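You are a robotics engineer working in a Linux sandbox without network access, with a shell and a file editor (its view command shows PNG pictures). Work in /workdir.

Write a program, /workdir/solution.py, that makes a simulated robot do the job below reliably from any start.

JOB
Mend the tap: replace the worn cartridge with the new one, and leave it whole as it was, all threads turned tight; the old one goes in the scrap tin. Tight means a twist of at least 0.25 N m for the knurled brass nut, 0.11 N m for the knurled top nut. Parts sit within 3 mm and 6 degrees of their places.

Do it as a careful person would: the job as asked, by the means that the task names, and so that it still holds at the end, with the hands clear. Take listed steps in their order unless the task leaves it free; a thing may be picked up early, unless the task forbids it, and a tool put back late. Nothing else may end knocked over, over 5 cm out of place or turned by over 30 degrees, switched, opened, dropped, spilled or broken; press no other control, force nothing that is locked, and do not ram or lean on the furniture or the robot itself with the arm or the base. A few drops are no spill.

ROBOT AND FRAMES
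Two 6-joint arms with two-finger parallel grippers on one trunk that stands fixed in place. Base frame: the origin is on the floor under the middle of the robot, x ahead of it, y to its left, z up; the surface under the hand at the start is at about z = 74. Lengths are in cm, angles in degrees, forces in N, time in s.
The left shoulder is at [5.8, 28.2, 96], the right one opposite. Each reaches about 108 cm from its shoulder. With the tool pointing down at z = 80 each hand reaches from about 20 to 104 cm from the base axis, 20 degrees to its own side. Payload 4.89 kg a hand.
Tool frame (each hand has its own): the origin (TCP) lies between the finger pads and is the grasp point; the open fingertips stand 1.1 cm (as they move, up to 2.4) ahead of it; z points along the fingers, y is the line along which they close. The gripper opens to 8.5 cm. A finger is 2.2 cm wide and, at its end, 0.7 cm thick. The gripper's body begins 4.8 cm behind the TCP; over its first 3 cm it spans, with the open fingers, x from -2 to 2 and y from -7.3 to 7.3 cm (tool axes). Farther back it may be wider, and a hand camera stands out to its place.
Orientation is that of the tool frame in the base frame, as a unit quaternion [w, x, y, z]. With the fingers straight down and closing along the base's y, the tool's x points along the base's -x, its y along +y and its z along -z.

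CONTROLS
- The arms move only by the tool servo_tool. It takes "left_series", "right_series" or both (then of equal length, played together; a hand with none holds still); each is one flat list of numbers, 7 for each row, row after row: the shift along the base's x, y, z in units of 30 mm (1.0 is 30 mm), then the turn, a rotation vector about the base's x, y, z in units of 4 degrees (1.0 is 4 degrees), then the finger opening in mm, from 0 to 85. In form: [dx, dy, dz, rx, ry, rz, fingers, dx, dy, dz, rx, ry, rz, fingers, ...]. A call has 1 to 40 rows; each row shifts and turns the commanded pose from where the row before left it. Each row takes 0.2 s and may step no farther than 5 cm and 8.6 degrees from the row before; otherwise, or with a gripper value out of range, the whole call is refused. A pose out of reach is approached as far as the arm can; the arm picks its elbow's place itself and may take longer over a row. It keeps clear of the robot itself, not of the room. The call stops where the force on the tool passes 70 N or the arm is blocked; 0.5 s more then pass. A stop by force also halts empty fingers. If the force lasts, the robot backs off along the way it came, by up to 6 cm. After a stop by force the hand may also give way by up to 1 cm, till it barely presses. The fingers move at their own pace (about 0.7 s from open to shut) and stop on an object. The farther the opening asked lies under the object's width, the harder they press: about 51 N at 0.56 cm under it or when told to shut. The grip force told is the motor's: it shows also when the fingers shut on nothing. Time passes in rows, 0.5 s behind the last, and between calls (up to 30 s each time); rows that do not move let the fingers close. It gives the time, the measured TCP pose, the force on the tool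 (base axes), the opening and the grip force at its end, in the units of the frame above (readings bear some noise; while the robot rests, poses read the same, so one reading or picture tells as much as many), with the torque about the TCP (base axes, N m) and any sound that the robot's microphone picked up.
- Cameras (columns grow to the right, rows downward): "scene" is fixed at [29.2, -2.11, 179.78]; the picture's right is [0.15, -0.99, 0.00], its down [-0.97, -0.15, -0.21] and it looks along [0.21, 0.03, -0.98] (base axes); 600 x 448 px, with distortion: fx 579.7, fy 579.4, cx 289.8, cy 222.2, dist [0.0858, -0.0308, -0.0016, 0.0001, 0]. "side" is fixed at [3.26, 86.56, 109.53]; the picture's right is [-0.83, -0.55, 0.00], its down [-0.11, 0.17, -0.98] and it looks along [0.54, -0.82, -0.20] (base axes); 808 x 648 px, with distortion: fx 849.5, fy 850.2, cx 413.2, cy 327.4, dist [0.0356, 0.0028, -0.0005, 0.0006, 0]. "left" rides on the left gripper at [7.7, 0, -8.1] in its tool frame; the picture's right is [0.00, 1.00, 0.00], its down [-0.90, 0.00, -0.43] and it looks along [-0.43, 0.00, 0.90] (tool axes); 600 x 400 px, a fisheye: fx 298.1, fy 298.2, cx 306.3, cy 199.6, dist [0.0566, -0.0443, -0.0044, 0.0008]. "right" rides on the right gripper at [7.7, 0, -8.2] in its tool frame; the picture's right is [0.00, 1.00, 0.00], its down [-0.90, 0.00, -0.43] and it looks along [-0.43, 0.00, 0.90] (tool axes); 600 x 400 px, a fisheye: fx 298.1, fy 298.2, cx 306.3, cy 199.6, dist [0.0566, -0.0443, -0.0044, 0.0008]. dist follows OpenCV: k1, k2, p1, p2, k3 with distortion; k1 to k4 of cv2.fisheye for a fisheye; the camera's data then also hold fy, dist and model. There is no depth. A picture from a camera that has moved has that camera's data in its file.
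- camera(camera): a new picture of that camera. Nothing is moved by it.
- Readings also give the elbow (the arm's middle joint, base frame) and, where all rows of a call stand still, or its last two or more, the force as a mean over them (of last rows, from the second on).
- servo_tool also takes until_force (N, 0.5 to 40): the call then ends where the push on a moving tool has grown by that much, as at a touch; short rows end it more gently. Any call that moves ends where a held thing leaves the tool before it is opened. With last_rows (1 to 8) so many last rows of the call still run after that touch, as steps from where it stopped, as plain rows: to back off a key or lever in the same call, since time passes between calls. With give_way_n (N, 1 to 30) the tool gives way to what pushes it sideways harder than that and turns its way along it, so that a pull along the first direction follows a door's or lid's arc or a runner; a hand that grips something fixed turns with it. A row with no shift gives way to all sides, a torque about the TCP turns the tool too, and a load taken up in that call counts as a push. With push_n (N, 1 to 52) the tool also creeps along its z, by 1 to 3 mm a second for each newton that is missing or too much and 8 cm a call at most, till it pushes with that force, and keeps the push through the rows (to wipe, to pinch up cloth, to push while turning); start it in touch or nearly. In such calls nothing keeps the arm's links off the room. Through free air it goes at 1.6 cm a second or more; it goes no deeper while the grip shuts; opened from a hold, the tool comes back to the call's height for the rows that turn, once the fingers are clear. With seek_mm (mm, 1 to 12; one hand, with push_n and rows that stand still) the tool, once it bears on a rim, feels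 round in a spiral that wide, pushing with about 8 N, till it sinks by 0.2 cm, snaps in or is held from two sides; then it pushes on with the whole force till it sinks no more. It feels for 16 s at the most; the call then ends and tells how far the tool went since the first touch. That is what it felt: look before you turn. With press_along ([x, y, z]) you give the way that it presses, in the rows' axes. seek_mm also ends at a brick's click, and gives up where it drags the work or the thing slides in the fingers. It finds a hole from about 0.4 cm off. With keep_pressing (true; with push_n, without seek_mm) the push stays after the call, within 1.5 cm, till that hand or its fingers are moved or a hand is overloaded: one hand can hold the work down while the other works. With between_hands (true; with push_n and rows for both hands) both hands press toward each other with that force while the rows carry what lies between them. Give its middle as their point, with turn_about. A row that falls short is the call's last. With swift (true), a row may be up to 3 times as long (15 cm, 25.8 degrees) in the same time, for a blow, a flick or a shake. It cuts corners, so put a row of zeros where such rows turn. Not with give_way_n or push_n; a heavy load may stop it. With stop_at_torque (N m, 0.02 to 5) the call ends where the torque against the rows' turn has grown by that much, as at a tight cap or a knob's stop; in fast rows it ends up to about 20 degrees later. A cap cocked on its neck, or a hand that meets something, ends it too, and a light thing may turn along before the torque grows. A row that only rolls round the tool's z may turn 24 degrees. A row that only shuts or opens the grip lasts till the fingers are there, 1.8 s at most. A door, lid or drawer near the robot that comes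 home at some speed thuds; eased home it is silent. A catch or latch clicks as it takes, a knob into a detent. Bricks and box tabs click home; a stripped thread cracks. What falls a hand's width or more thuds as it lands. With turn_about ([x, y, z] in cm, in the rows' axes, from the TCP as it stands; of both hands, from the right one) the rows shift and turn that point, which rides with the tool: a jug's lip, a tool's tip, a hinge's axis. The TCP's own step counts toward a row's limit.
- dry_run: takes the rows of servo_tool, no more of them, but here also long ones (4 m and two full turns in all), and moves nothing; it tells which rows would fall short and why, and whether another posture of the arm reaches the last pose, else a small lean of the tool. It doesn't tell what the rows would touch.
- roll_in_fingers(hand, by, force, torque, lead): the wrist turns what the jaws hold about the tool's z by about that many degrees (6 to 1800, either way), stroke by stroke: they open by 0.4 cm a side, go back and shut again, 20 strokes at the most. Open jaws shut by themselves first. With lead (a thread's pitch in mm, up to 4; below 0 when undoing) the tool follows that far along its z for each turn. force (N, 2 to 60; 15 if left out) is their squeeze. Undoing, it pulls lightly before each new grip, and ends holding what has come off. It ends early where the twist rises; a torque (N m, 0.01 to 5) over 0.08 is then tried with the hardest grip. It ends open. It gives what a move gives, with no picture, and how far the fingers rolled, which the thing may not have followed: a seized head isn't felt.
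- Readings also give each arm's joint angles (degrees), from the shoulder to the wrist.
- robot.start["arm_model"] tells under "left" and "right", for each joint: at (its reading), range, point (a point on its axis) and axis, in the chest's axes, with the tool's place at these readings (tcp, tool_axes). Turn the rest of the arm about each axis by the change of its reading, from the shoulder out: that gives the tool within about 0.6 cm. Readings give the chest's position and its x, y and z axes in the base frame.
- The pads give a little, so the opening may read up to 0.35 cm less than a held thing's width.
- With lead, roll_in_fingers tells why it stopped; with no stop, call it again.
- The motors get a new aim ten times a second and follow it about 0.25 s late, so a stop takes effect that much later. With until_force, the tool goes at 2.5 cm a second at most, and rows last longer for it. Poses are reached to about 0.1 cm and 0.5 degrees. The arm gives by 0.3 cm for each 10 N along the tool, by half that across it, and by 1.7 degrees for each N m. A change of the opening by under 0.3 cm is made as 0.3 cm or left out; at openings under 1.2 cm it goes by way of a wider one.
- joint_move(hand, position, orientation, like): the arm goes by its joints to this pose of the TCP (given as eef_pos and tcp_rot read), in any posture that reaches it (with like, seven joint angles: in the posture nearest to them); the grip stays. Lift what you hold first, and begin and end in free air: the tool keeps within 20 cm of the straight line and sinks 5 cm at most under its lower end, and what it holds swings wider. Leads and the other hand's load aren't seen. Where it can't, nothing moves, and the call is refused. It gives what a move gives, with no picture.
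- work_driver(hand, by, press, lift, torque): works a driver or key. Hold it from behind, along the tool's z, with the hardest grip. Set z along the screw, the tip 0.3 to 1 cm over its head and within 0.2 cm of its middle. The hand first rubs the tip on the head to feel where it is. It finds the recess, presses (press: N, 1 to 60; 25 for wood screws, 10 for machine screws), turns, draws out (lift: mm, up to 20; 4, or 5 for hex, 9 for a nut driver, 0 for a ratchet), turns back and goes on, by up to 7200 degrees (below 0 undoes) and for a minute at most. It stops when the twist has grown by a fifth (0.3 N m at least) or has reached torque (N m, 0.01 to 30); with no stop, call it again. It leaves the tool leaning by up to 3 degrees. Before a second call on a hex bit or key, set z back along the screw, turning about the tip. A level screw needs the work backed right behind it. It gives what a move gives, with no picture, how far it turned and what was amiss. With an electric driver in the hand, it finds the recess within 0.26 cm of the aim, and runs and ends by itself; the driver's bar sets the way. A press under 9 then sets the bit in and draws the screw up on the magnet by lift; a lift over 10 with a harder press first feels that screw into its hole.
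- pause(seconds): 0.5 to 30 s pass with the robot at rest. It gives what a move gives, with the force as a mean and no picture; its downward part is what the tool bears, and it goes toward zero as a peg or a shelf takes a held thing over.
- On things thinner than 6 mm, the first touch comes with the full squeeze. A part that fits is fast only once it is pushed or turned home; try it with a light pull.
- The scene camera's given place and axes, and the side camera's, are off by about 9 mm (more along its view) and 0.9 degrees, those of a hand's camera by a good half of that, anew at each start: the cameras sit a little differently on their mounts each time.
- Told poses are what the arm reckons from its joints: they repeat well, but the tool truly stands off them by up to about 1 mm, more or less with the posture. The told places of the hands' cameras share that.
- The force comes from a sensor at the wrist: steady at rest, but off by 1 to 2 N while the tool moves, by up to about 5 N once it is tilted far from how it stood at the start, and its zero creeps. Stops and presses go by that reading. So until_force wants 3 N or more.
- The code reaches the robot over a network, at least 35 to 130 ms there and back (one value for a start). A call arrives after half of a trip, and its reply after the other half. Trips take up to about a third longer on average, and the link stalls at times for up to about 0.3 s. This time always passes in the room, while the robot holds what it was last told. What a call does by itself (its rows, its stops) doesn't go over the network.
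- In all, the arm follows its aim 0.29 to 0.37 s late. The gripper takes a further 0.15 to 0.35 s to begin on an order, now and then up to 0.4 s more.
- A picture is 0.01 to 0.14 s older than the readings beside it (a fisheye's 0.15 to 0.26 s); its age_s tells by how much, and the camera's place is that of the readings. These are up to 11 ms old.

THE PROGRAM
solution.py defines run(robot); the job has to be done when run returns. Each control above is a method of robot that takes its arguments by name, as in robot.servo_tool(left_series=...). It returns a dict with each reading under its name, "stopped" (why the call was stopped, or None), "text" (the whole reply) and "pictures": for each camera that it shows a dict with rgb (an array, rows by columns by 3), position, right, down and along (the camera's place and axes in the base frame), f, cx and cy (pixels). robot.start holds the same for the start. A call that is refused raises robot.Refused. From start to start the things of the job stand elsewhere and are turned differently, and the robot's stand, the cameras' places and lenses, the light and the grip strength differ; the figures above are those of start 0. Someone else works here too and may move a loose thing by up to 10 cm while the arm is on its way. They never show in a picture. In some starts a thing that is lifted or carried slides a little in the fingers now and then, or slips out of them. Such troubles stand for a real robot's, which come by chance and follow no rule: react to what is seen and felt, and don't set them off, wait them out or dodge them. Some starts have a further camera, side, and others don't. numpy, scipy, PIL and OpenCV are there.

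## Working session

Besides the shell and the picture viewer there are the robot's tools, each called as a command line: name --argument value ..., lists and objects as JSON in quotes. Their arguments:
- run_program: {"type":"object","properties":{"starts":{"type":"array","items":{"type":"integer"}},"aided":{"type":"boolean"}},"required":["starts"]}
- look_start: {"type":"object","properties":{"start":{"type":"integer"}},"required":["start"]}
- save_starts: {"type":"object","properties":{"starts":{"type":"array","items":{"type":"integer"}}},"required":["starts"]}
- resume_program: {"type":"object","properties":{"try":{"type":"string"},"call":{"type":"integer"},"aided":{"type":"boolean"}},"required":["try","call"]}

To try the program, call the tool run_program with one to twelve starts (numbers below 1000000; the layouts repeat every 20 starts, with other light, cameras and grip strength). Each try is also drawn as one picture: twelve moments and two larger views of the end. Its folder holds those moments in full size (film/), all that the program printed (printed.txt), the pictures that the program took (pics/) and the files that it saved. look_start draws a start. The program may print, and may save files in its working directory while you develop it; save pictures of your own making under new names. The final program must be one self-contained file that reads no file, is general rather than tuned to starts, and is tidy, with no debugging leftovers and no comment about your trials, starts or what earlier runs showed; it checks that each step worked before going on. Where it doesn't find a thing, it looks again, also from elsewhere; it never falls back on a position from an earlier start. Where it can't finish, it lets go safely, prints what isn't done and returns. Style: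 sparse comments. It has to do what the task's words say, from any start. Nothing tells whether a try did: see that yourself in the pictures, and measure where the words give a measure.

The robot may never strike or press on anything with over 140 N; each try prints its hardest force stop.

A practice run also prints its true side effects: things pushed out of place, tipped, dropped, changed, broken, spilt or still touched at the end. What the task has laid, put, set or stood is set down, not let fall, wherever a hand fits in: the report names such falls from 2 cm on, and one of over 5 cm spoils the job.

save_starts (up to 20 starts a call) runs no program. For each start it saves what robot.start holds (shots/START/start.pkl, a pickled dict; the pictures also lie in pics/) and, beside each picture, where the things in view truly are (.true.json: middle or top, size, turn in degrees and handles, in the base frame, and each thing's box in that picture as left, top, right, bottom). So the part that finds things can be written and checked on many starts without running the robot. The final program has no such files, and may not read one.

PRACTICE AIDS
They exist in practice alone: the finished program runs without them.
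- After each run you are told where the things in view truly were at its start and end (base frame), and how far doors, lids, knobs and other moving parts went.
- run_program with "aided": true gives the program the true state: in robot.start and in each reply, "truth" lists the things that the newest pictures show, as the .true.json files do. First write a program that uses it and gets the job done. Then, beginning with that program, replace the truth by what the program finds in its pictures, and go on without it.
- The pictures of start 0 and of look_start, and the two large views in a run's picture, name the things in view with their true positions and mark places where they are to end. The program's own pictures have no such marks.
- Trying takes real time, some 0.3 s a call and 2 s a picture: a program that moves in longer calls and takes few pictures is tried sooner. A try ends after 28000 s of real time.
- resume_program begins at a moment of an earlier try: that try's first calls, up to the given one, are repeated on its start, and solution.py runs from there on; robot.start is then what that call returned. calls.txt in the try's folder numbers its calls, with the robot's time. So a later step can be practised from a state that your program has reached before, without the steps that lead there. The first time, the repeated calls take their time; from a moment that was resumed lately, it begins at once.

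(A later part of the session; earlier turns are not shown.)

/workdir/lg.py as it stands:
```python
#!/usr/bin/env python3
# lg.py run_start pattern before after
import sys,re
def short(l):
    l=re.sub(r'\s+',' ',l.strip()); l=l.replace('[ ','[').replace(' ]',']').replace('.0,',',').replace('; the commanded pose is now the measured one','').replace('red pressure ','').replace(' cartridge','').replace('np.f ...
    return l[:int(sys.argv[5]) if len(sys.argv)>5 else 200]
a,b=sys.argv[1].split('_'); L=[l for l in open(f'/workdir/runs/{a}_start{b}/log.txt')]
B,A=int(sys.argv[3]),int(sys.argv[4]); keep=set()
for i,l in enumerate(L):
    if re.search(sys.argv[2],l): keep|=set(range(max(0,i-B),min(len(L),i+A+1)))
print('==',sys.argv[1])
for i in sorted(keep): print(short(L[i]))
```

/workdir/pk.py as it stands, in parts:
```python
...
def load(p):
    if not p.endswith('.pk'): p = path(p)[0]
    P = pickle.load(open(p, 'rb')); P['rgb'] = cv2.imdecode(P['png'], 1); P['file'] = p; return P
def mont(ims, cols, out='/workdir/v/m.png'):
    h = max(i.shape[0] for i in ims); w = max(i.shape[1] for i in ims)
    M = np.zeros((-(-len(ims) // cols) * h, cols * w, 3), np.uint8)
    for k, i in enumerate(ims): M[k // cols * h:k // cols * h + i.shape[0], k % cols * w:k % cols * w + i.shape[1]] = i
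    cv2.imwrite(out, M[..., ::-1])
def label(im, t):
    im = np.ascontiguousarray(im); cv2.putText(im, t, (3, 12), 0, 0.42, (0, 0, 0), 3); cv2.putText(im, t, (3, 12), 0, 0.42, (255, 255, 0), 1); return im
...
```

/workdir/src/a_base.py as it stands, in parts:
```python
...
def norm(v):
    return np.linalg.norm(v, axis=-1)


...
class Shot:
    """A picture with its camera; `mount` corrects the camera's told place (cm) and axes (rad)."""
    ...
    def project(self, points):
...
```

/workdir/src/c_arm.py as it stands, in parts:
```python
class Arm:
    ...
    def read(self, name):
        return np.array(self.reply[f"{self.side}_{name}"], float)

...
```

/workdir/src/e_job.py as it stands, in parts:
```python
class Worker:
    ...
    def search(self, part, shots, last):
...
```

run_program --starts '[2,5,9,12,13,0]' --aided true

```text
start 2: the program ran to its end; ended at 752 s after 443 calls; force stops 0; side effects: none; picture: runs/017_start2/film.png
truly, at the start (base frame, cm): new cartridge middle [93.5, 3.4, 78.6], turned 89.0 degrees; chrome handle middle [79.8, 8.0, 86.0], turned -90.0 degrees; chrome dome middle [83.0, 8.0, 83.3], turned -90.0 degrees; knurled top nut middle [83.0, 8.0, 87.7], turned -90.0 degrees; scrap tin top [77.0, -9.5, 74.4], turned -90.0 degrees; leaflet middle [89.1, 39.3, 88.3], turned -94.0 degrees; scrap tin middle [77.0, -9.5, 75.4], turned -90.0 degrees; teal mailer left front ear middle [72.1, -30.5, 74.1], turned to -0.0 degrees (shut 90.0, open 0.0); wall lamp plug middle [99.8, 41.2, 112.2], turned -90.0 degrees; teal mailer left inner wall middle [80.6, -23.2, 74.1], turned to 0.0 degrees (shut 90.0, open 0.0); teal mailer left wall top middle [80.6, -26.4, 74.1], turned to 0.0 degrees (shut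 90.0, open 0.0); teal mailer left outer wall middle [80.6, -29.7, 74.1], turned to -0.0 degrees (shut 90.0, open 0.0); teal mailer front wall middle [72.0, -42.0, 74.1], turned to 0.0 degrees (shut 90.0, open 0.0); teal mailer left back ear middle [89.1, -30.5, 74.1], turned to 0.0 degrees (shut 90.0, open 0.0); teal mailer middle [80.6, -42.0, 74.1], turned -90.0 degrees
truly, at the end (base frame, cm): new cartridge middle [82.9, 7.9, 83.2], turned -89.0 degrees; red pressure ring middle [83.0, 7.9, 83.3], turned -75.0 degrees; chrome handle middle [70.5, 0.9, 74.9], turned -45.0 degrees; knurled brass nut middle [69.6, 12.0, 75.0], turned 0.0 degrees; chrome dome middle [74.1, 24.0, 75.5], turned -75.0 degrees; knurled top nut middle [74.0, 16.5, 74.8], turned -153.0 degrees; worn cartridge middle [76.9, -9.6, 79.0], turned -75.0 degrees; scrap tin top [77.0, -9.5, 74.4], turned -90.0 degrees; scrap tin middle [77.0, -9.5, 75.4], turned -90.0 degrees; leaflet middle [89.1, 39.3, 88.3], turned -94.0 degrees; teal mailer left inner wall middle [80.6, -23.2, 74.1], turned to 0.0 degrees (shut 90.0, open 0.0); teal mailer left wall top middle [80.6, -26.4, 74.1], turned to 0.0 degrees (shut 90.0, open 0.0); teal mailer left front ear middle [72.1, -30.5, 74.1], turned to -0.0 degrees (shut 90.0, open 0.0); teal mailer left outer wall middle [80.6, -29.7, 74.1], turned to -0.0 degrees (shut 90.0, open 0.0)
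truly, parts that move: teal mailer left front ear turns from 90 (shut) to 0 (open) degrees: -0 at the start, -0 to -0 on the way, -0 at the end; teal mailer left inner wall turns from 90 (shut) to 0 (open) degrees: 0 at the start, 0 to 0 on the way, 0 at the end; teal mailer left wall top turns from 90 (shut) to 0 (open) degrees: 0 at the start, 0 to 0 on the way, 0 at the end; teal mailer left outer wall turns from 90 (shut) to 0 (open) degrees: -0 at the start, -0 to -0 on the way, -0 at the end; teal mailer front wall turns from 90 (shut) to 0 (open) degrees: 0 at the start, 0 to 0 on the way, 0 at the end; teal mailer left back ear turns from 90 (shut) to 0 (open) degrees: 0 at the start, 0 to 0 on the way, 0 at the end; teal mailer left lid wing turns from 90 (shut) to 0 (open) degrees: 0 at the start, 0 to 0 on the way, 0 at the end
trying again: the new cartridge has slid in the fingers
trying again: the fingers met something on the way to a part
trying again: the fingers met something on the way to a part
trying again: the fingers met something on the way to a part
trying again: the fingers met something on the way to a part
trying again: the fingers met something on the way to a part
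trying again: the fingers met something on the way to a part
trying again: the fingers met something on the way to a part
Stopped: too many setbacks. Not done: fit the brass nut; fit the dome; fit the handle; fit the top nut; check the scrap tin.

start 5: the program ran to its end; ended at 699 s after 410 calls; force stops 0; side effects: none; picture: runs/017_start5/film.png
truly, at the start (base frame, cm): new cartridge middle [92.8, -0.7, 78.6], turned 143.0 degrees; chrome handle middle [79.7, 8.0, 86.0], turned -90.0 degrees; chrome dome middle [83.0, 8.0, 83.3], turned -90.0 degrees; knurled top nut middle [83.0, 8.0, 87.7], turned -90.0 degrees; scrap tin top [77.0, -9.5, 74.4], turned -90.0 degrees; leaflet middle [86.8, 39.4, 88.3], turned -82.0 degrees; wall lamp plug middle [99.7, 41.2, 112.2], turned -90.0 degrees; scrap tin middle [77.0, -9.5, 75.4], turned -90.0 degrees
truly, at the end (base frame, cm): new cartridge middle [82.9, 8.0, 83.2], turned -90.0 degrees; red pressure ring middle [83.1, 8.0, 83.3], turned -75.0 degrees; chrome handle middle [70.5, 0.8, 74.9], turned -44.0 degrees; knurled brass nut middle [69.5, 12.0, 75.0], turned -1.0 degrees; chrome dome middle [74.0, 25.5, 75.5], turned -75.0 degrees; knurled top nut middle [74.0, 16.5, 74.8], turned -32.0 degrees; worn cartridge middle [76.9, -9.5, 79.0], turned -75.0 degrees; scrap tin top [77.0, -9.5, 74.4], turned -90.0 degrees; scrap tin middle [77.0, -9.5, 75.4], turned -90.0 degrees; leaflet middle [86.8, 39.4, 88.3], turned -82.0 degrees; teal mailer left inner wall middle [80.6, -23.2, 74.1], turned to 0.0 degrees (shut 90.0, open 0.0); teal mailer left wall top middle [80.6, -26.4, 74.1], turned to 0.0 degrees (shut 90.0, open 0.0); teal mailer left front ear middle [72.1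, -30.5, 74.1], turned to -0.0 degrees (shut 90.0, open 0.0); teal mailer left outer wall middle [80.6, -29.7, 74.1], turned to -0.0 degrees (shut 90.0, open 0.0)
truly, parts that move: teal mailer left inner wall turns from 90 (shut) to 0 (open) degrees: 0 at the start, 0 to 0 on the way, 0 at the end; teal mailer left wall top turns from 90 (shut) to 0 (open) degrees: 0 at the start, 0 to 0 on the way, 0 at the end; teal mailer left outer wall turns from 90 (shut) to 0 (open) degrees: -0 at the start, -0 to -0 on the way, -0 at the end; teal mailer left front ear turns from 90 (shut) to 0 (open) degrees: -0 at the start, -0 to -0 on the way, -0 at the end; teal mailer left back ear turns from 90 (shut) to 0 (open) degrees: 0 at the start, 0 to 0 on the way, 0 at the end; teal mailer left lid wing turns from 90 (shut) to 0 (open) degrees: 0 at the start, 0 to 0 on the way, 0 at the end; teal mailer back wall turns from 90 (shut) to 0 (open) degrees: -0 at the start, -0 to -0 on the way, -0 at the end; teal mailer lid turns from 90 (shut) to 0 (open) degrees: -0 at the start, -0 to -0 on the way, -0 at the end
trying again: the fingers met something on the way to a part
trying again: the fingers met something on the way to a part
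trying again: the fingers met something on the way to a part
trying again: the fingers met something on the way to a part
trying again: the fingers met something on the way to a part
trying again: the fingers met something on the way to a part
trying again: the fingers met something on the way to a part
Stopped: too many setbacks. Not done: fit the brass nut; fit the dome; fit the handle; fit the top nut; check the scrap tin.

start 9: the program ran to its end; ended at 980 s after 594 calls; force stops 0; side effects: none; picture: runs/017_start9/film.png
truly, at the start (base frame, cm): new cartridge middle [76.1, 15.1, 78.6], turned 72.0 degrees; chrome handle middle [79.8, 8.0, 86.0], turned -90.0 degrees; chrome dome middle [83.0, 8.0, 83.3], turned -90.0 degrees; knurled top nut middle [83.0, 8.0, 87.7], turned -90.0 degrees; scrap tin top [77.0, -9.5, 74.4], turned -90.0 degrees; leaflet middle [90.5, 39.0, 88.3], turned -92.0 degrees; wall lamp plug middle [99.8, 41.2, 112.2], turned -90.0 degrees; teal mailer left front ear middle [72.1, -30.5, 74.1], turned to -0.0 degrees (shut 90.0, open 0.0)
truly, at the end (base frame, cm): new cartridge middle [82.9, 8.0, 83.1], turned -91.0 degrees; chrome handle middle [79.9, 8.0, 86.0], turned -91.0 degrees; chrome dome middle [83.0, 8.0, 83.3], turned -106.0 degrees; knurled top nut middle [83.0, 8.0, 87.7], turned 95.0 degrees; worn cartridge middle [76.8, -9.6, 79.0], turned -75.0 degrees; scrap tin top [77.0, -9.5, 74.4], turned -90.0 degrees; scrap tin middle [77.0, -9.5, 75.4], turned -90.0 degrees; teal mailer left inner wall middle [80.6, -23.2, 74.1], turned to 0.0 degrees (shut 90.0, open 0.0); teal mailer left wall top middle [80.6, -26.4, 74.1], turned to 0.0 degrees (shut 90.0, open 0.0); teal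 mailer left front ear middle [72.1, -30.5, 74.1], turned to -0.0 degrees (shut 90.0, open 0.0); teal mailer left outer wall middle [80.6, -29.7, 74.1], turned to -0.0 degrees (shut 90.0, open 0.0)
truly, parts that move: teal mailer left front ear turns from 90 (shut) to 0 (open) degrees: -0 at the start, -0 to -0 on the way, -0 at the end; teal mailer left inner wall turns from 90 (shut) to 0 (open) degrees: 0 at the start, 0 to 0 on the way, 0 at the end; teal mailer left wall top turns from 90 (shut) to 0 (open) degrees: 0 at the start, 0 to 0 on the way, 0 at the end; teal mailer left outer wall turns from 90 (shut) to 0 (open) degrees: -0 at the start, -0 to -0 on the way, -0 at the end; teal mailer left back ear turns from 90 (shut) to 0 (open) degrees: 0 at the start, 0 to 0 on the way, 0 at the end; teal mailer left lid wing turns from 90 (shut) to 0 (open) degrees: 0 at the start, 0 to 0 on the way, 0 at the end; teal mailer front wall turns from 90 (shut) to 0 (open) degrees: 0 at the start, 0 to 0 on the way, 0 at the end
trying again: the fingers met something on the way to a part
trying again: the fingers met something on the way to a part
trying again: the fingers met something on the way to a part
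trying again: the fingers met something on the way to a part
trying again: the fingers met something on the way to a part
trying again: the fingers met something on the way to a part
The tap is mended.

start 12: the program ran to its end; ended at 181 s after 113 calls; force stops 0; side effects: tap handle is still touched; picture: runs/017_start12/film.png
truly, at the start (base frame, cm): new cartridge middle [78.7, 29.1, 78.6], turned -145.0 degrees; chrome handle middle [79.8, 3.0, 86.0], turned -90.0 degrees; chrome dome middle [83.0, 3.0, 83.3], turned -90.0 degrees; knurled top nut middle [83.0, 3.0, 87.7], turned -90.0 degrees; scrap tin top [71.5, 5.0, 74.4], turned 90.0 degrees; wall lamp plug middle [99.8, 36.2, 112.2], turned -90.0 degrees; leaflet middle [92.9, 34.0, 88.3], turned -90.0 degrees; scrap tin middle [71.5, 5.0, 75.4], turned 90.0 degrees; teal mailer left front ear middle [72.1, -35.5, 74.1], turned to -0.0 degrees (shut 90.0, open 0.0); teal mailer left inner wall middle [80.6, -28.2, 74.1], turned to 0.0 degrees (shut 90.0, open 0.0); teal mailer left wall top middle [80.6, -31.4, 74.1], turned to 0.0 degrees (shut 90.0, open 0.0)
truly, at the end (base frame, cm): new cartridge middle [78.7, 29.1, 78.6], turned -145.0 degrees; chrome handle middle [79.8, 3.0, 90.6], turned -90.0 degrees; chrome dome middle [83.0, 3.0, 83.3], turned -90.0 degrees; knurled top nut middle [75.4, -12.6, 74.8], turned -90.0 degrees; worn cartridge middle [82.9, 3.0, 83.1], turned -90.0 degrees; scrap tin top [71.5, 5.0, 74.4], turned 90.0 degrees; scrap tin middle [71.5, 5.0, 75.4], turned 90.0 degrees; leaflet middle [92.9, 34.0, 88.3], turned -90.0 degrees; teal mailer left inner wall middle [80.6, -28.2, 74.1], turned to 0.0 degrees (shut 90.0, open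 0.0); teal mailer left wall top middle [80.6, -31.4, 74.1], turned to 0.0 degrees (shut 90.0, open 0.0); teal mailer left outer wall middle [80.6, -34.7, 74.1], turned to -0.0 degrees (shut 90.0, open 0.0); wall lamp plug middle [99.8, 36.2, 112.2], turned -90.0 degrees; teal mailer left back ear middle [89.1, -35.5, 74.1], turned to 0.0 degrees (shut 90.0, open 0.0); teal mailer left front ear middle [72.1, -35.5, 74.1], turned to -0.0 degrees (shut 90.0, open 0.0)
truly, parts that move: teal mailer left front ear turns from 90 (shut) to 0 (open) degrees: -0 at the start, -0 to -0 on the way, -0 at the end; teal mailer left inner wall turns from 90 (shut) to 0 (open) degrees: 0 at the start, 0 to 0 on the way, 0 at the end; teal mailer left wall top turns from 90 (shut) to 0 (open) degrees: 0 at the start, 0 to 0 on the way, 0 at the end; teal mailer left outer wall turns from 90 (shut) to 0 (open) degrees: -0 at the start, -0 to -0 on the way, -0 at the end; teal mailer left back ear turns from 90 (shut) to 0 (open) degrees: 0 at the start, 0 to 0 on the way, 0 at the end; teal mailer left lid wing turns from 90 (shut) to 0 (open) degrees: 0 at the start, 0 to 0 on the way, 0 at the end; teal mailer front wall turns from 90 (shut) to 0 (open) degrees: 0 at the start, 0 to 0 on the way, 0 at the end; teal mailer back wall turns from 90 (shut) to 0 (open) degrees: -0 at the start, -0 to -0 on the way, -0 at the end
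trying again: there is no free place for the handle
trying again: there is no free place for the handle
trying again: there is no free place for the handle
trying again: there is no free place for the handle
trying again: there is no free place for the handle
trying again: there is no free place for the handle
trying again: there is no free place for the handle
Stopped: too many setbacks. Not done: take off the handle; take off the dome; take off the brass nut; take off the pressure ring; put the worn cartridge in the scrap tin; fit the new cartridge; fit the pressure ring; fit the brass nut; fit the dome; fit the handle; fit the top nut; check the scrap tin.

start 13: the program ran to its end; ended at 961 s after 591 calls; force stops 0; side effects: none; picture: runs/017_start13/film.png
truly, at the start (base frame, cm): new cartridge middle [87.7, 15.3, 78.6], turned -57.0 degrees; chrome handle middle [74.7, 13.0, 86.0], turned -90.0 degrees; chrome dome middle [78.0, 13.0, 83.3], turned -90.0 degrees; knurled top nut middle [78.0, 13.0, 87.7], turned -90.0 degrees; scrap tin top [72.0, -4.5, 74.4], turned -90.0 degrees; leaflet middle [82.6, 43.6, 88.3], turned -83.0 degrees; teal mailer left front ear middle [67.1, -25.5, 74.1], turned to -0.0 degrees (shut 90.0, open 0.0); scrap tin middle [72.0, -4.5, 75.4], turned -90.0 degrees; teal mailer left inner wall middle [75.6, -18.2, 74.1], turned to 0.0 degrees (shut 90.0, open 0.0); teal mailer left wall top middle [75.6, -21.4, 74.1], turned to 0.0 degrees (shut 90.0, open 0.0)
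truly, at the end (base frame, cm): new cartridge middle [77.9, 13.0, 83.1], turned -90.0 degrees; chrome handle middle [86.4, 0.1, 74.9], turned 91.0 degrees; chrome dome middle [78.0, 13.0, 83.3], turned -45.0 degrees; knurled top nut middle [69.0, 21.6, 74.8], turned -150.0 degrees; worn cartridge middle [71.9, -4.6, 79.0], turned -75.0 degrees; scrap tin top [72.0, -4.5, 74.4], turned -90.0 degrees; scrap tin middle [72.0, -4.5, 75.4], turned -90.0 degrees; teal mailer left inner wall middle [75.6, -18.2, 74.1], turned to 0.0 degrees (shut 90.0, open 0.0); teal mailer left wall top middle [75.6, -21.4, 74.1], turned to 0.0 degrees (shut 90.0, open 0.0); teal mailer left back ear middle [84.1, -25.5, 74.1], turned to 0.0 degrees (shut 90.0, open 0.0); teal mailer left outer wall middle [75.6, -24.7, 74.1], turned to -0.0 degrees (shut 90.0, open 0.0); teal mailer left lid wing middle [92.7, -26.6, 74.1], turned to 0.0 degrees (shut 90.0, open 0.0); teal mailer left front ear middle [67.1, -25.5, 74.1], turned to -0.0 degrees (shut 90.0, open 0.0); teal mailer back wall middle [84.2, -37.0, 74.1], turned to -0.0 degrees (shut 90.0, open 0.0); teal mailer middle [75.6, -37.0, 74.1], turned -90.0 degrees; teal mailer lid middle [92.6, -37.0, 74.1], turned to -0.0 degrees (shut 90.0, open 0.0)
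truly, parts that move: teal mailer left front ear turns from 90 (shut) to 0 (open) degrees: -0 at the start, -0 to -0 on the way, -0 at the end; teal mailer left inner wall turns from 90 (shut) to 0 (open) degrees: 0 at the start, 0 to 0 on the way, 0 at the end; teal mailer left wall top turns from 90 (shut) to 0 (open) degrees: 0 at the start, 0 to 0 on the way, 0 at the end; teal mailer left outer wall turns from 90 (shut) to 0 (open) degrees: -0 at the start, -0 to -0 on the way, -0 at the end; teal mailer left back ear turns from 90 (shut) to 0 (open) degrees: 0 at the start, 0 to 0 on the way, 0 at the end; teal mailer left lid wing turns from 90 (shut) to 0 (open) degrees: 0 at the start, 0 to 0 on the way, 0 at the end; teal mailer back wall turns from 90 (shut) to 0 (open) degrees: -0 at the start, -0 to -0 on the way, -0 at the end; teal mailer lid turns from 90 (shut) to 0 (open) degrees: -0 at the start, -0 to -0 on the way, -0 at the end
trying again: something is in the way of the pressure ring
trying again: the handle does not go on
trying again: the handle has slid in the fingers
trying again: the handle is not where it was
trying again: there is no free way for the hand
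trying again: the fingers met something on the way to a part
trying again: the fingers met something on the way to a part
trying again: the fingers met something on the way to a part
Stopped: too many setbacks. Not done: fit the handle; fit the top nut; check the scrap tin.

start 0: the program ran to its end; ended at 892 s after 533 calls; force stops 0; side effects: none; picture: runs/017_start0/film.png
truly, at the start (base frame, cm): new cartridge middle [46.3, 0.2, 78.6], turned 37.0 degrees; chrome handle middle [54.8, 3.0, 86.0], turned -90.0 degrees; chrome dome middle [58.0, 3.0, 83.3], turned -90.0 degrees; knurled top nut middle [58.0, 3.0, 87.7], turned -90.0 degrees; scrap tin top [52.0, -14.5, 74.4], turned -90.0 degrees; wall lamp plug middle [74.8, 36.2, 112.2], turned -90.0 degrees; leaflet middle [63.9, 31.2, 88.3], turned -100.0 degrees; wall lamp cord middle [74.5, 29.5, 134.3]; teal mailer left inner wall middle [55.6, -28.2, 74.1], turned to 0.0 degrees (shut 90.0, open 0.0); teal mailer left wall top middle [55.6, -31.4, 74.1], turned to 0.0 degrees (shut 90.0, open 0.0); teal mailer left outer wall middle [55.6, -34.7, 74.1], turned to -0.0 degrees (shut 90.0, open 0.0); teal mailer left front ear middle [47.1, -35.5, 74.1], turned to -0.0 degrees (shut 90.0, open 0.0); scrap tin middle [52.0, -14.5, 75.4], turned -90.0 degrees; teal mailer left back ear middle [64.1, -35.5, 74.1], turned to 0.0 degrees (shut 90.0, open 0.0); teal mailer middle [55.6, -47.0, 74.1], turned -90.0 degrees; teal mailer front wall middle [47.0, -47.0, 74.1], turned to 0.0 degrees (shut 90.0, open 0.0)
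truly, at the end (base frame, cm): new cartridge middle [57.9, 3.0, 83.1], turned -89.0 degrees; chrome handle middle [54.9, 3.0, 86.0], turned -89.0 degrees; chrome dome middle [58.0, 3.0, 83.3], turned -73.0 degrees; knurled top nut middle [58.0, 3.0, 87.7], turned 2.0 degrees; worn cartridge middle [51.9, -14.6, 79.0], turned -75.0 degrees; scrap tin top [52.0, -14.5, 74.4], turned -90.0 degrees; scrap tin middle [52.0, -14.5, 75.4], turned -90.0 degrees; teal mailer left inner wall middle [55.6, -28.2, 74.1], turned to 0.0 degrees (shut 90.0, open 0.0); teal mailer left wall top middle [55.6, -31.4, 74.1], turned to 0.0 degrees (shut 90.0, open 0.0); teal mailer left outer wall middle [55.6, -34.7, 74.1], turned to -0.0 degrees (shut 90.0, open 0.0); teal mailer left front ear middle [47.1, -35.5, 74.1], turned to -0.0 degrees (shut 90.0, open 0.0); wall lamp plug middle [74.8, 36.2, 112.2], turned -90.0 degrees; teal mailer left back ear middle [64.1, -35.5, 74.1], turned to 0.0 degrees (shut 90.0, open 0.0)
truly, parts that move: teal mailer left inner wall turns from 90 (shut) to 0 (open) degrees: 0 at the start, 0 to 0 on the way, 0 at the end; teal mailer left wall top turns from 90 (shut) to 0 (open) degrees: 0 at the start, 0 to 0 on the way, 0 at the end; teal mailer left outer wall turns from 90 (shut) to 0 (open) degrees: -0 at the start, -0 to -0 on the way, -0 at the end; teal mailer left front ear turns from 90 (shut) to 0 (open) degrees: -0 at the start, -0 to -0 on the way, -0 at the end; teal mailer left back ear turns from 90 (shut) to 0 (open) degrees: 0 at the start, 0 to 0 on the way, 0 at the end; teal mailer front wall turns from 90 (shut) to 0 (open) degrees: 0 at the start, 0 to 0 on the way, 0 at the end; teal mailer left lid wing turns from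 90 (shut) to 0 (open) degrees: 0 at the start, 0 to 0 on the way, 0 at the end; teal mailer lid turns from 90 (shut) to 0 (open) degrees: -0 at the start, -0 to -0 on the way, -0 at the end
The tap is mended.
```

```bash
cd /workdir && python3 lg.py 017_2 'SETBACK' 3 0 170 | head -16;  python3 lg.py 017_5 'SETBACK' 3 0 170 | head -5; python3 lg.py 017_9 'SETBACK' 3 0 170 | sed -n '1,5p;22,30p'; python3 lg.py 017_13 'SETBACK' 4 0 190 | grep -v still | head -48
```

```text
== 017_2
[495.5] pic 059_gripped_new [69.55 19.35 81. 29.43 -0.02] new(69.7, 19.4, 78.7, 89, 0)
[504.8] pic 060_has_slid_new [82.95 7.91 93.12 -150.34 -0.05] new(82.9, 8, 90.8, -91, 0)
[504.8] slide new -0.32 0.33
[504.8] SETBACK the new has slid in the fingers
[613.9] still brass nut 0.64
[618.7] pic 080_take_brass [69.38 11.93 83. 0.23 0.34]
[618.7] see brass nut [69.49 11.89 73.95] -90.00 0.65
[623.3] SETBACK the fingers met something on the way to a part
[633.2] still brass nut 0.64
[638.0] pic 084_take_brass [69.47 11.99 83.1 0.12 0.23]
[638.0] see brass nut [69.49 11.9 73.95] -90.00 0.66
[644.9] SETBACK the fingers met something on the way to a part
[654.9] still brass nut 0.64
[659.6] pic 088_take_brass [69.45 12.01 83.04 -0.11 0.23]
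[659.6] see brass nut [69.48 11.88 73.95] -90.00 0.65
== 017_5
[559.2] still brass nut 0.63
[564.1] pic 072_take_brass [69.58 12.03 82.85 0.11 0.11]
[564.1] see brass nut [69.52 11.92 73.9] -90.00 0.66
[570.8] SETBACK the fingers met something on the way to a part
== 017_9
[638.2] still dome 0.60
[642.7] pic 073_take_dome [69.5 12.02 83.34 -0.23 0.12]
[642.7] see dome [69.54 12.04 74.12] 165.00 0.65
[649.5] SETBACK the fingers met something on the way to a part
[741.1] still dome 0.60
[745.6] pic 093_take_dome [69.56 11.96 83.3 0. 0.34]
[745.6] see dome [69.56 12.03 74.12] 165.00 0.65
[752.6] SETBACK the fingers met something on the way to a part
== 017_13
[349.6] pic 038_gripped_pressure [77.97 13.07 85.37 14.93 -0.24]
[351.6] pulled pressure ring [0. 0.4 -0.4] 3.41
[357.2] pic 039_carried_pressure [64.46 17.05 79.99 -0. -0.23] ring(64.5, 17.1, 77.9, -105, 0)
[359.9] set down pressure ring [64.51 17.03 76.55 0. 0.] 1.27
[360.9] SETBACK something is in the way of the pressure ring
[754.6] ease handle 0.00 0.22 3 1.49
[760.0] ease handle -0.00 -0.22 -3 1.56
[765.4] ease handle -0.19 0.11 -3 1.51
[769.7] ease handle 0.19 -0.11 3 1.59
[770.9] SETBACK the handle does not go on
[793.1] see handle [69.9 6.93 74.] -156.03 0.46
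[800.1] pic 092_gripped_handle [69.89 6.95 76.42 68.97 -0.03] handle(67, 4.9, 74.9, -58, 2)
[806.0] pic 093_has_slid_handle [77.99 13.05 92.2 44.77 -0.11] handle(74.5, 12.4, 90.7, -82, 2)
[806.0] slide handle 0.04 0.19
[806.0] SETBACK the handle has slid in the fingers
[830.3] pic 098_take_handle [86.3 1.12 83.02 -59.9 0.41] handle(90.4, 11.6, 74.8, 176, 4)
[830.3] see handle [85.93 0.5 74.] 73.60 0.15
[830.3] SETBACK the handle is not where it was
[852.0] pic 102_close_looks_handle [88.23 6.95 87.83 -120.1 -19.9]
[857.3] pic 103_close_looks_handle [87.89 9.21 84.08 30.15 19.95]
[859.3] pic 104_close_looks_handle [88.31 6.9 87.82 59.93 20.02]
[859.3] inspect handle [90.58 10.78 74.] (([90.32, 8.33, 73.84]), ([-0.13, 0.01, 0.99]), (85.62952647984609)) 0.55
[859.3] SETBACK there is no free way for the hand
[896.7] pic 112_carried_handle [82.74 0.25 80.05 -29.92 14.86] handle(86.5, 0.1, 78.4, 92, 0)
[900.3] set down handle [82.69 0.28 76.58 -30. 15.] -0.07
[907.0] pic 113_take_handle [83.08 -0. 83. -124.56 0.2] handle(86.5, 0.1, 74.9, 92, 0)
[907.0] see handle [83.26 0.01 74.] 14.11 0.39
[911.9] SETBACK the fingers met something on the way to a part
[928.3] pic 117_take_handle [83.22 0.01 82.87 -121.02 0.26]
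[928.3] see handle [83.23 -0. 74.] 14.93 0.41
[935.3] SETBACK the fingers met something on the way to a part
[951.6] pic 121_take_handle [83.3 0.01 82.88 -120.25 0.2]
[951.6] see handle [83.18 0.07 74.] 11.95 0.40
[958.7] SETBACK the fingers met something on the way to a part
```

```bash
cd /workdir && python3 pk.py 3 1 017_2/080 017_9/073 017_13/039 017_13/113 017_13/093 017_12/carried; ls runs/017_start2 | head -200 | tail -8; python3 lg.py 017_2 'set down brass' 2 1;  python3 lg.py 017_13 'handle' 0 0 170 | grep -v still | sed -n 2,16p
```

```text
104_take_brass.pk
calls.txt
film
film.png
log.txt
pics
printed.txt
solution.py
== 017_2
[338.9] pulled brass nut [0. 1.3 -0.4] 4.74
[344.3] pic 034_carried_brass [69.45 11.9 79.99 90.16 0.16] ring(83, 8, 83.3, -90, 0) brass nut(69.5, 12, 78.5, 0, 0)
[347.7] set down brass nut [69.42 11.93 76.45 90. 0.] 0.68
[350.8] STEP take off the pressure ring
[6.3] pic 000_find_tap [45.95 -15.97 115.99 0.04 19.92] new(87.7, 15.3, 78.6, -57, 0) handle(74.7, 13, 86, -90, 0) dome(78, 13, 83.3, -90, 0) top nut(78, 13, 87.7, -90, 0
[140.5] pic 018_gripped_top [77.98 13.05 90.17 119.74 0.12] handle(74.7, 13, 85.9, -90, 4) top nut(78, 13.1, 88.3, -90, 0)
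[146.9] pic 019_carried_top [68.97 21.56 80.05 59.9 0.34] handle(74.7, 13, 85.8, -90, 4) top nut(69, 21.6, 78.2, -150, 0)
[153.6] STEP take off the handle
[171.4] pic 023_gripped_handle [77.97 13.07 87.55 15.06 0.13] handle(74.7, 13, 85.9, -90, 4)
[173.4] pulled handle [-0.2 0. -1.2] 3.96
[178.9] pic 024_carried_handle [86.35 1.15 79.87 -89.84 -0.08] handle(87.2, 4.3, 78.2, 165, 4)
[182.6] set down handle [86.36 1.12 76.45 -90. 0.] 0.03
[190.0] pic 025_overview [64.57 28.99 112.01 -0.34 4.93] handle(87.2, 4.2, 74.9, 165, 0)
[678.2] STEP fit the handle
[690.5] pic 084_take_handle [86.34 1.01 82.93 -59.59 -0.31]
[690.5] see handle [86.35 1.08 74.] 76.30 0.48
[698.4] pic 085_gripped_handle [86.36 1.07 76.51 -58.57 0.26] handle(86.5, 4.5, 74.9, 175, 0)
[706.6] pic 086_has_slid_handle [78.06 13.08 92.21 45.03 -0.17] handle(74.6, 12.4, 90.6, -82, 0)
[706.6] slide handle 0.27 0.23
```

View /workdir/v/m.png

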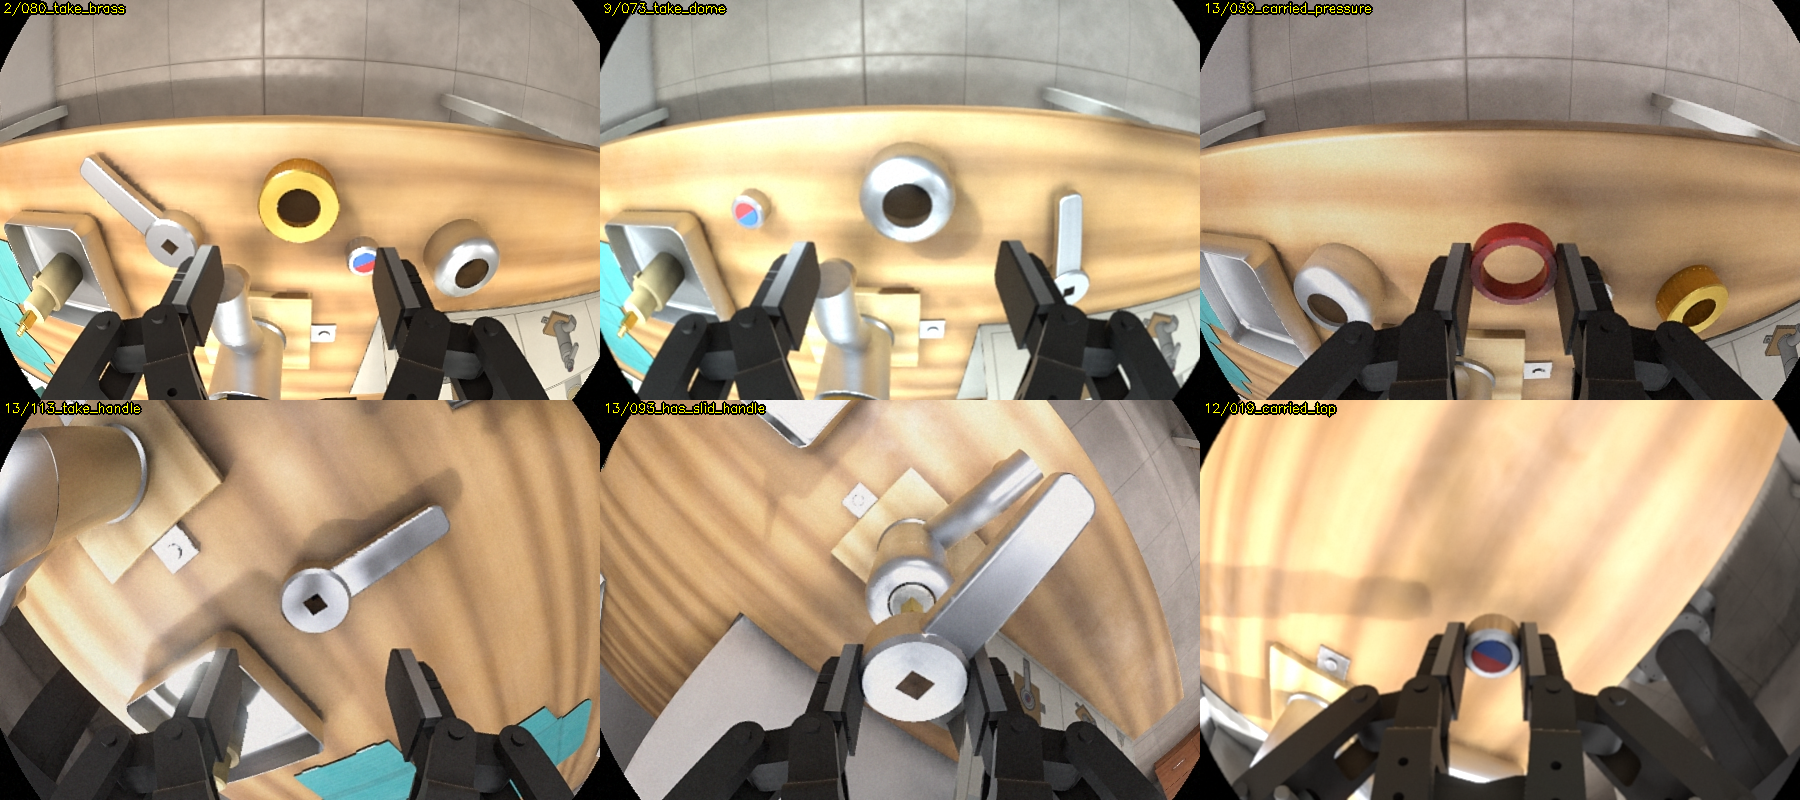

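```bash
cd /workdir && cat > t_x.py <<'E'
from ov import *
import sys
ims=[]
P0=pk.load('017_2/020'); mount=P0['mount']; tap=np.array([83,8,74.])
def draw(im,sh,pts,col,sc):
    for p in sh.project(tap+pts): cv2.circle(im, tuple(np.round(p * sc + (sc - 1) / 2).astype(int)), 2, col, -1)
for f in ('017_2/003','017_2/005','017_2/007','017_2/008','017_2/011','017_13/093'):
    P=pk.load(f); sh=Shot(P,mount if '_2/' in f else P['mount']); sc=3
    if '13' in f: tap=np.array([78,13,74.])
    im=cv2.resize(sh.rgb,None,fx=sc,fy=sc,interpolation=cv2.INTER_CUBIC)
    draw(im,sh,np.array([(x,0,z) for x in range(-13,-2,1) for z in (7,)]),(0,255,0),sc)
    draw(im,sh,np.array([(x,0,z) for x in (-10,) for z in range(0,12)]),(255,0,0),sc)
    u,v=(sh.project(tap+[-6,0,6])*sc).astype(int); im=np.pad(im,((300,300),(300,300),(0,0)))
    ims.append(pk.label(im[v:v+600,u:u+600],f))
pk.mont(ims,3)
E
python3 t_x.py
```

```text
(no output)
```

View /workdir/v/m.png

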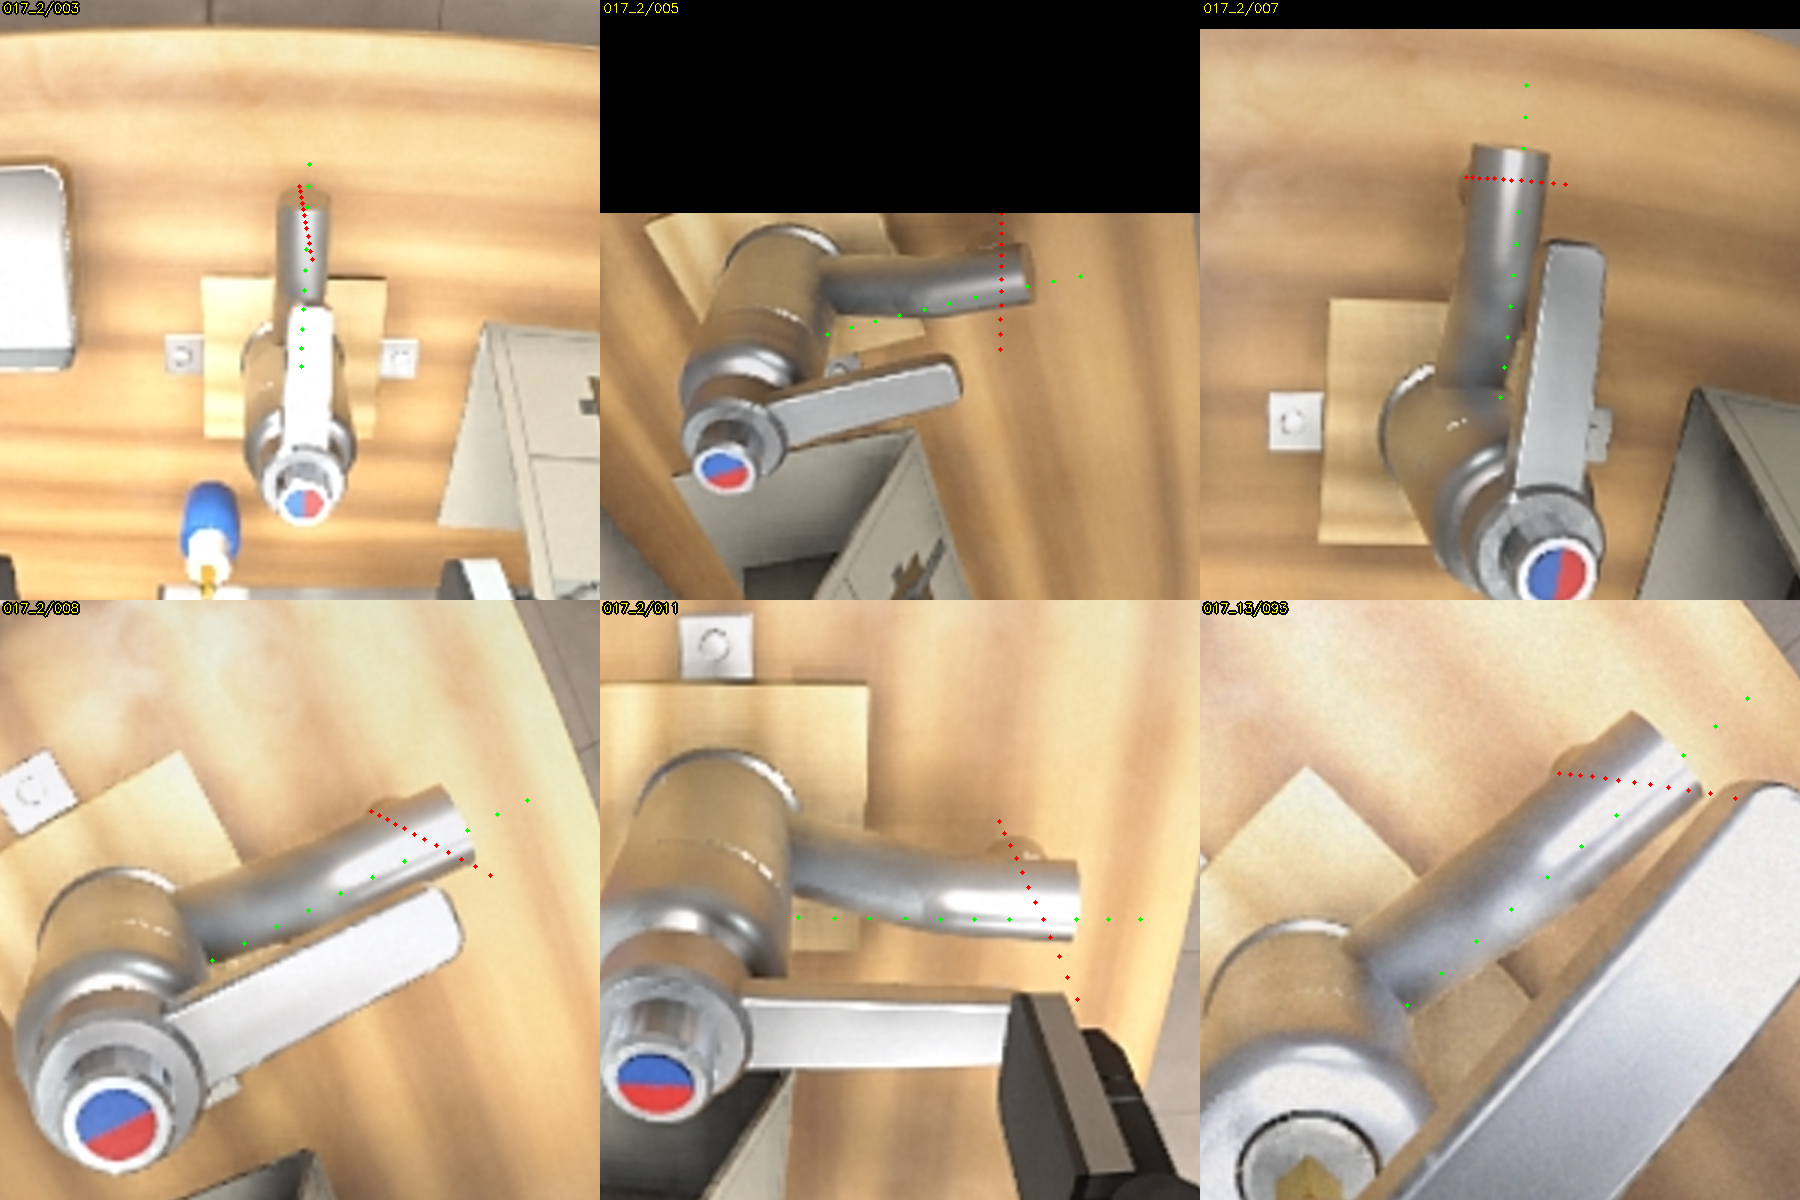

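```bash
cd /workdir && cat > t_sd.py <<'E'
import re,glob,sys,numpy as np
for d in sorted(sum([glob.glob(f'runs/{r}_start*') for r in sys.argv[1:]],[])):
    T=open(d+'/log.txt').read(); m=re.search(r'dome\(([-\d.]+), ([-\d.]+)',T); tap=np.array([float(m[1]),float(m[2])]) if m else 0
    for m in re.finditer(r'set down (\w+) \w* ?\[([^\]]*)\] (\S+)',T):
        p=np.array(m[2].split(),float)
        if abs(float(m[3]))>0.2 or np.linalg.norm(p[:2]-tap-[-11,0])<6.5: print(d[5:],m[1],(p[:2]-tap).round(1),p[2:],m[3])
E
python3 t_sd.py 017; python3 pk.py 2 1.2 017_2/034 017_9/carried_dome
```

```text
017_start13 pressure [-13.5   4. ] [76.55  0.    0.  ] 1.27
017_start2 handle [-10.3  -4.8] [76.4 60.   0. ] 0.01
017_start2 brass [-13.6   3.9] [76.45 90.    0.  ] 0.68
017_start5 handle [-10.2  -4.7] [76.35 60.    0.  ] 0.84
017_start5 brass [-13.5   4. ] [76.4 90.   0. ] 0.07
017_start9 dome [-13.5   4. ] [76.77  0.    0.  ] 0.00
```

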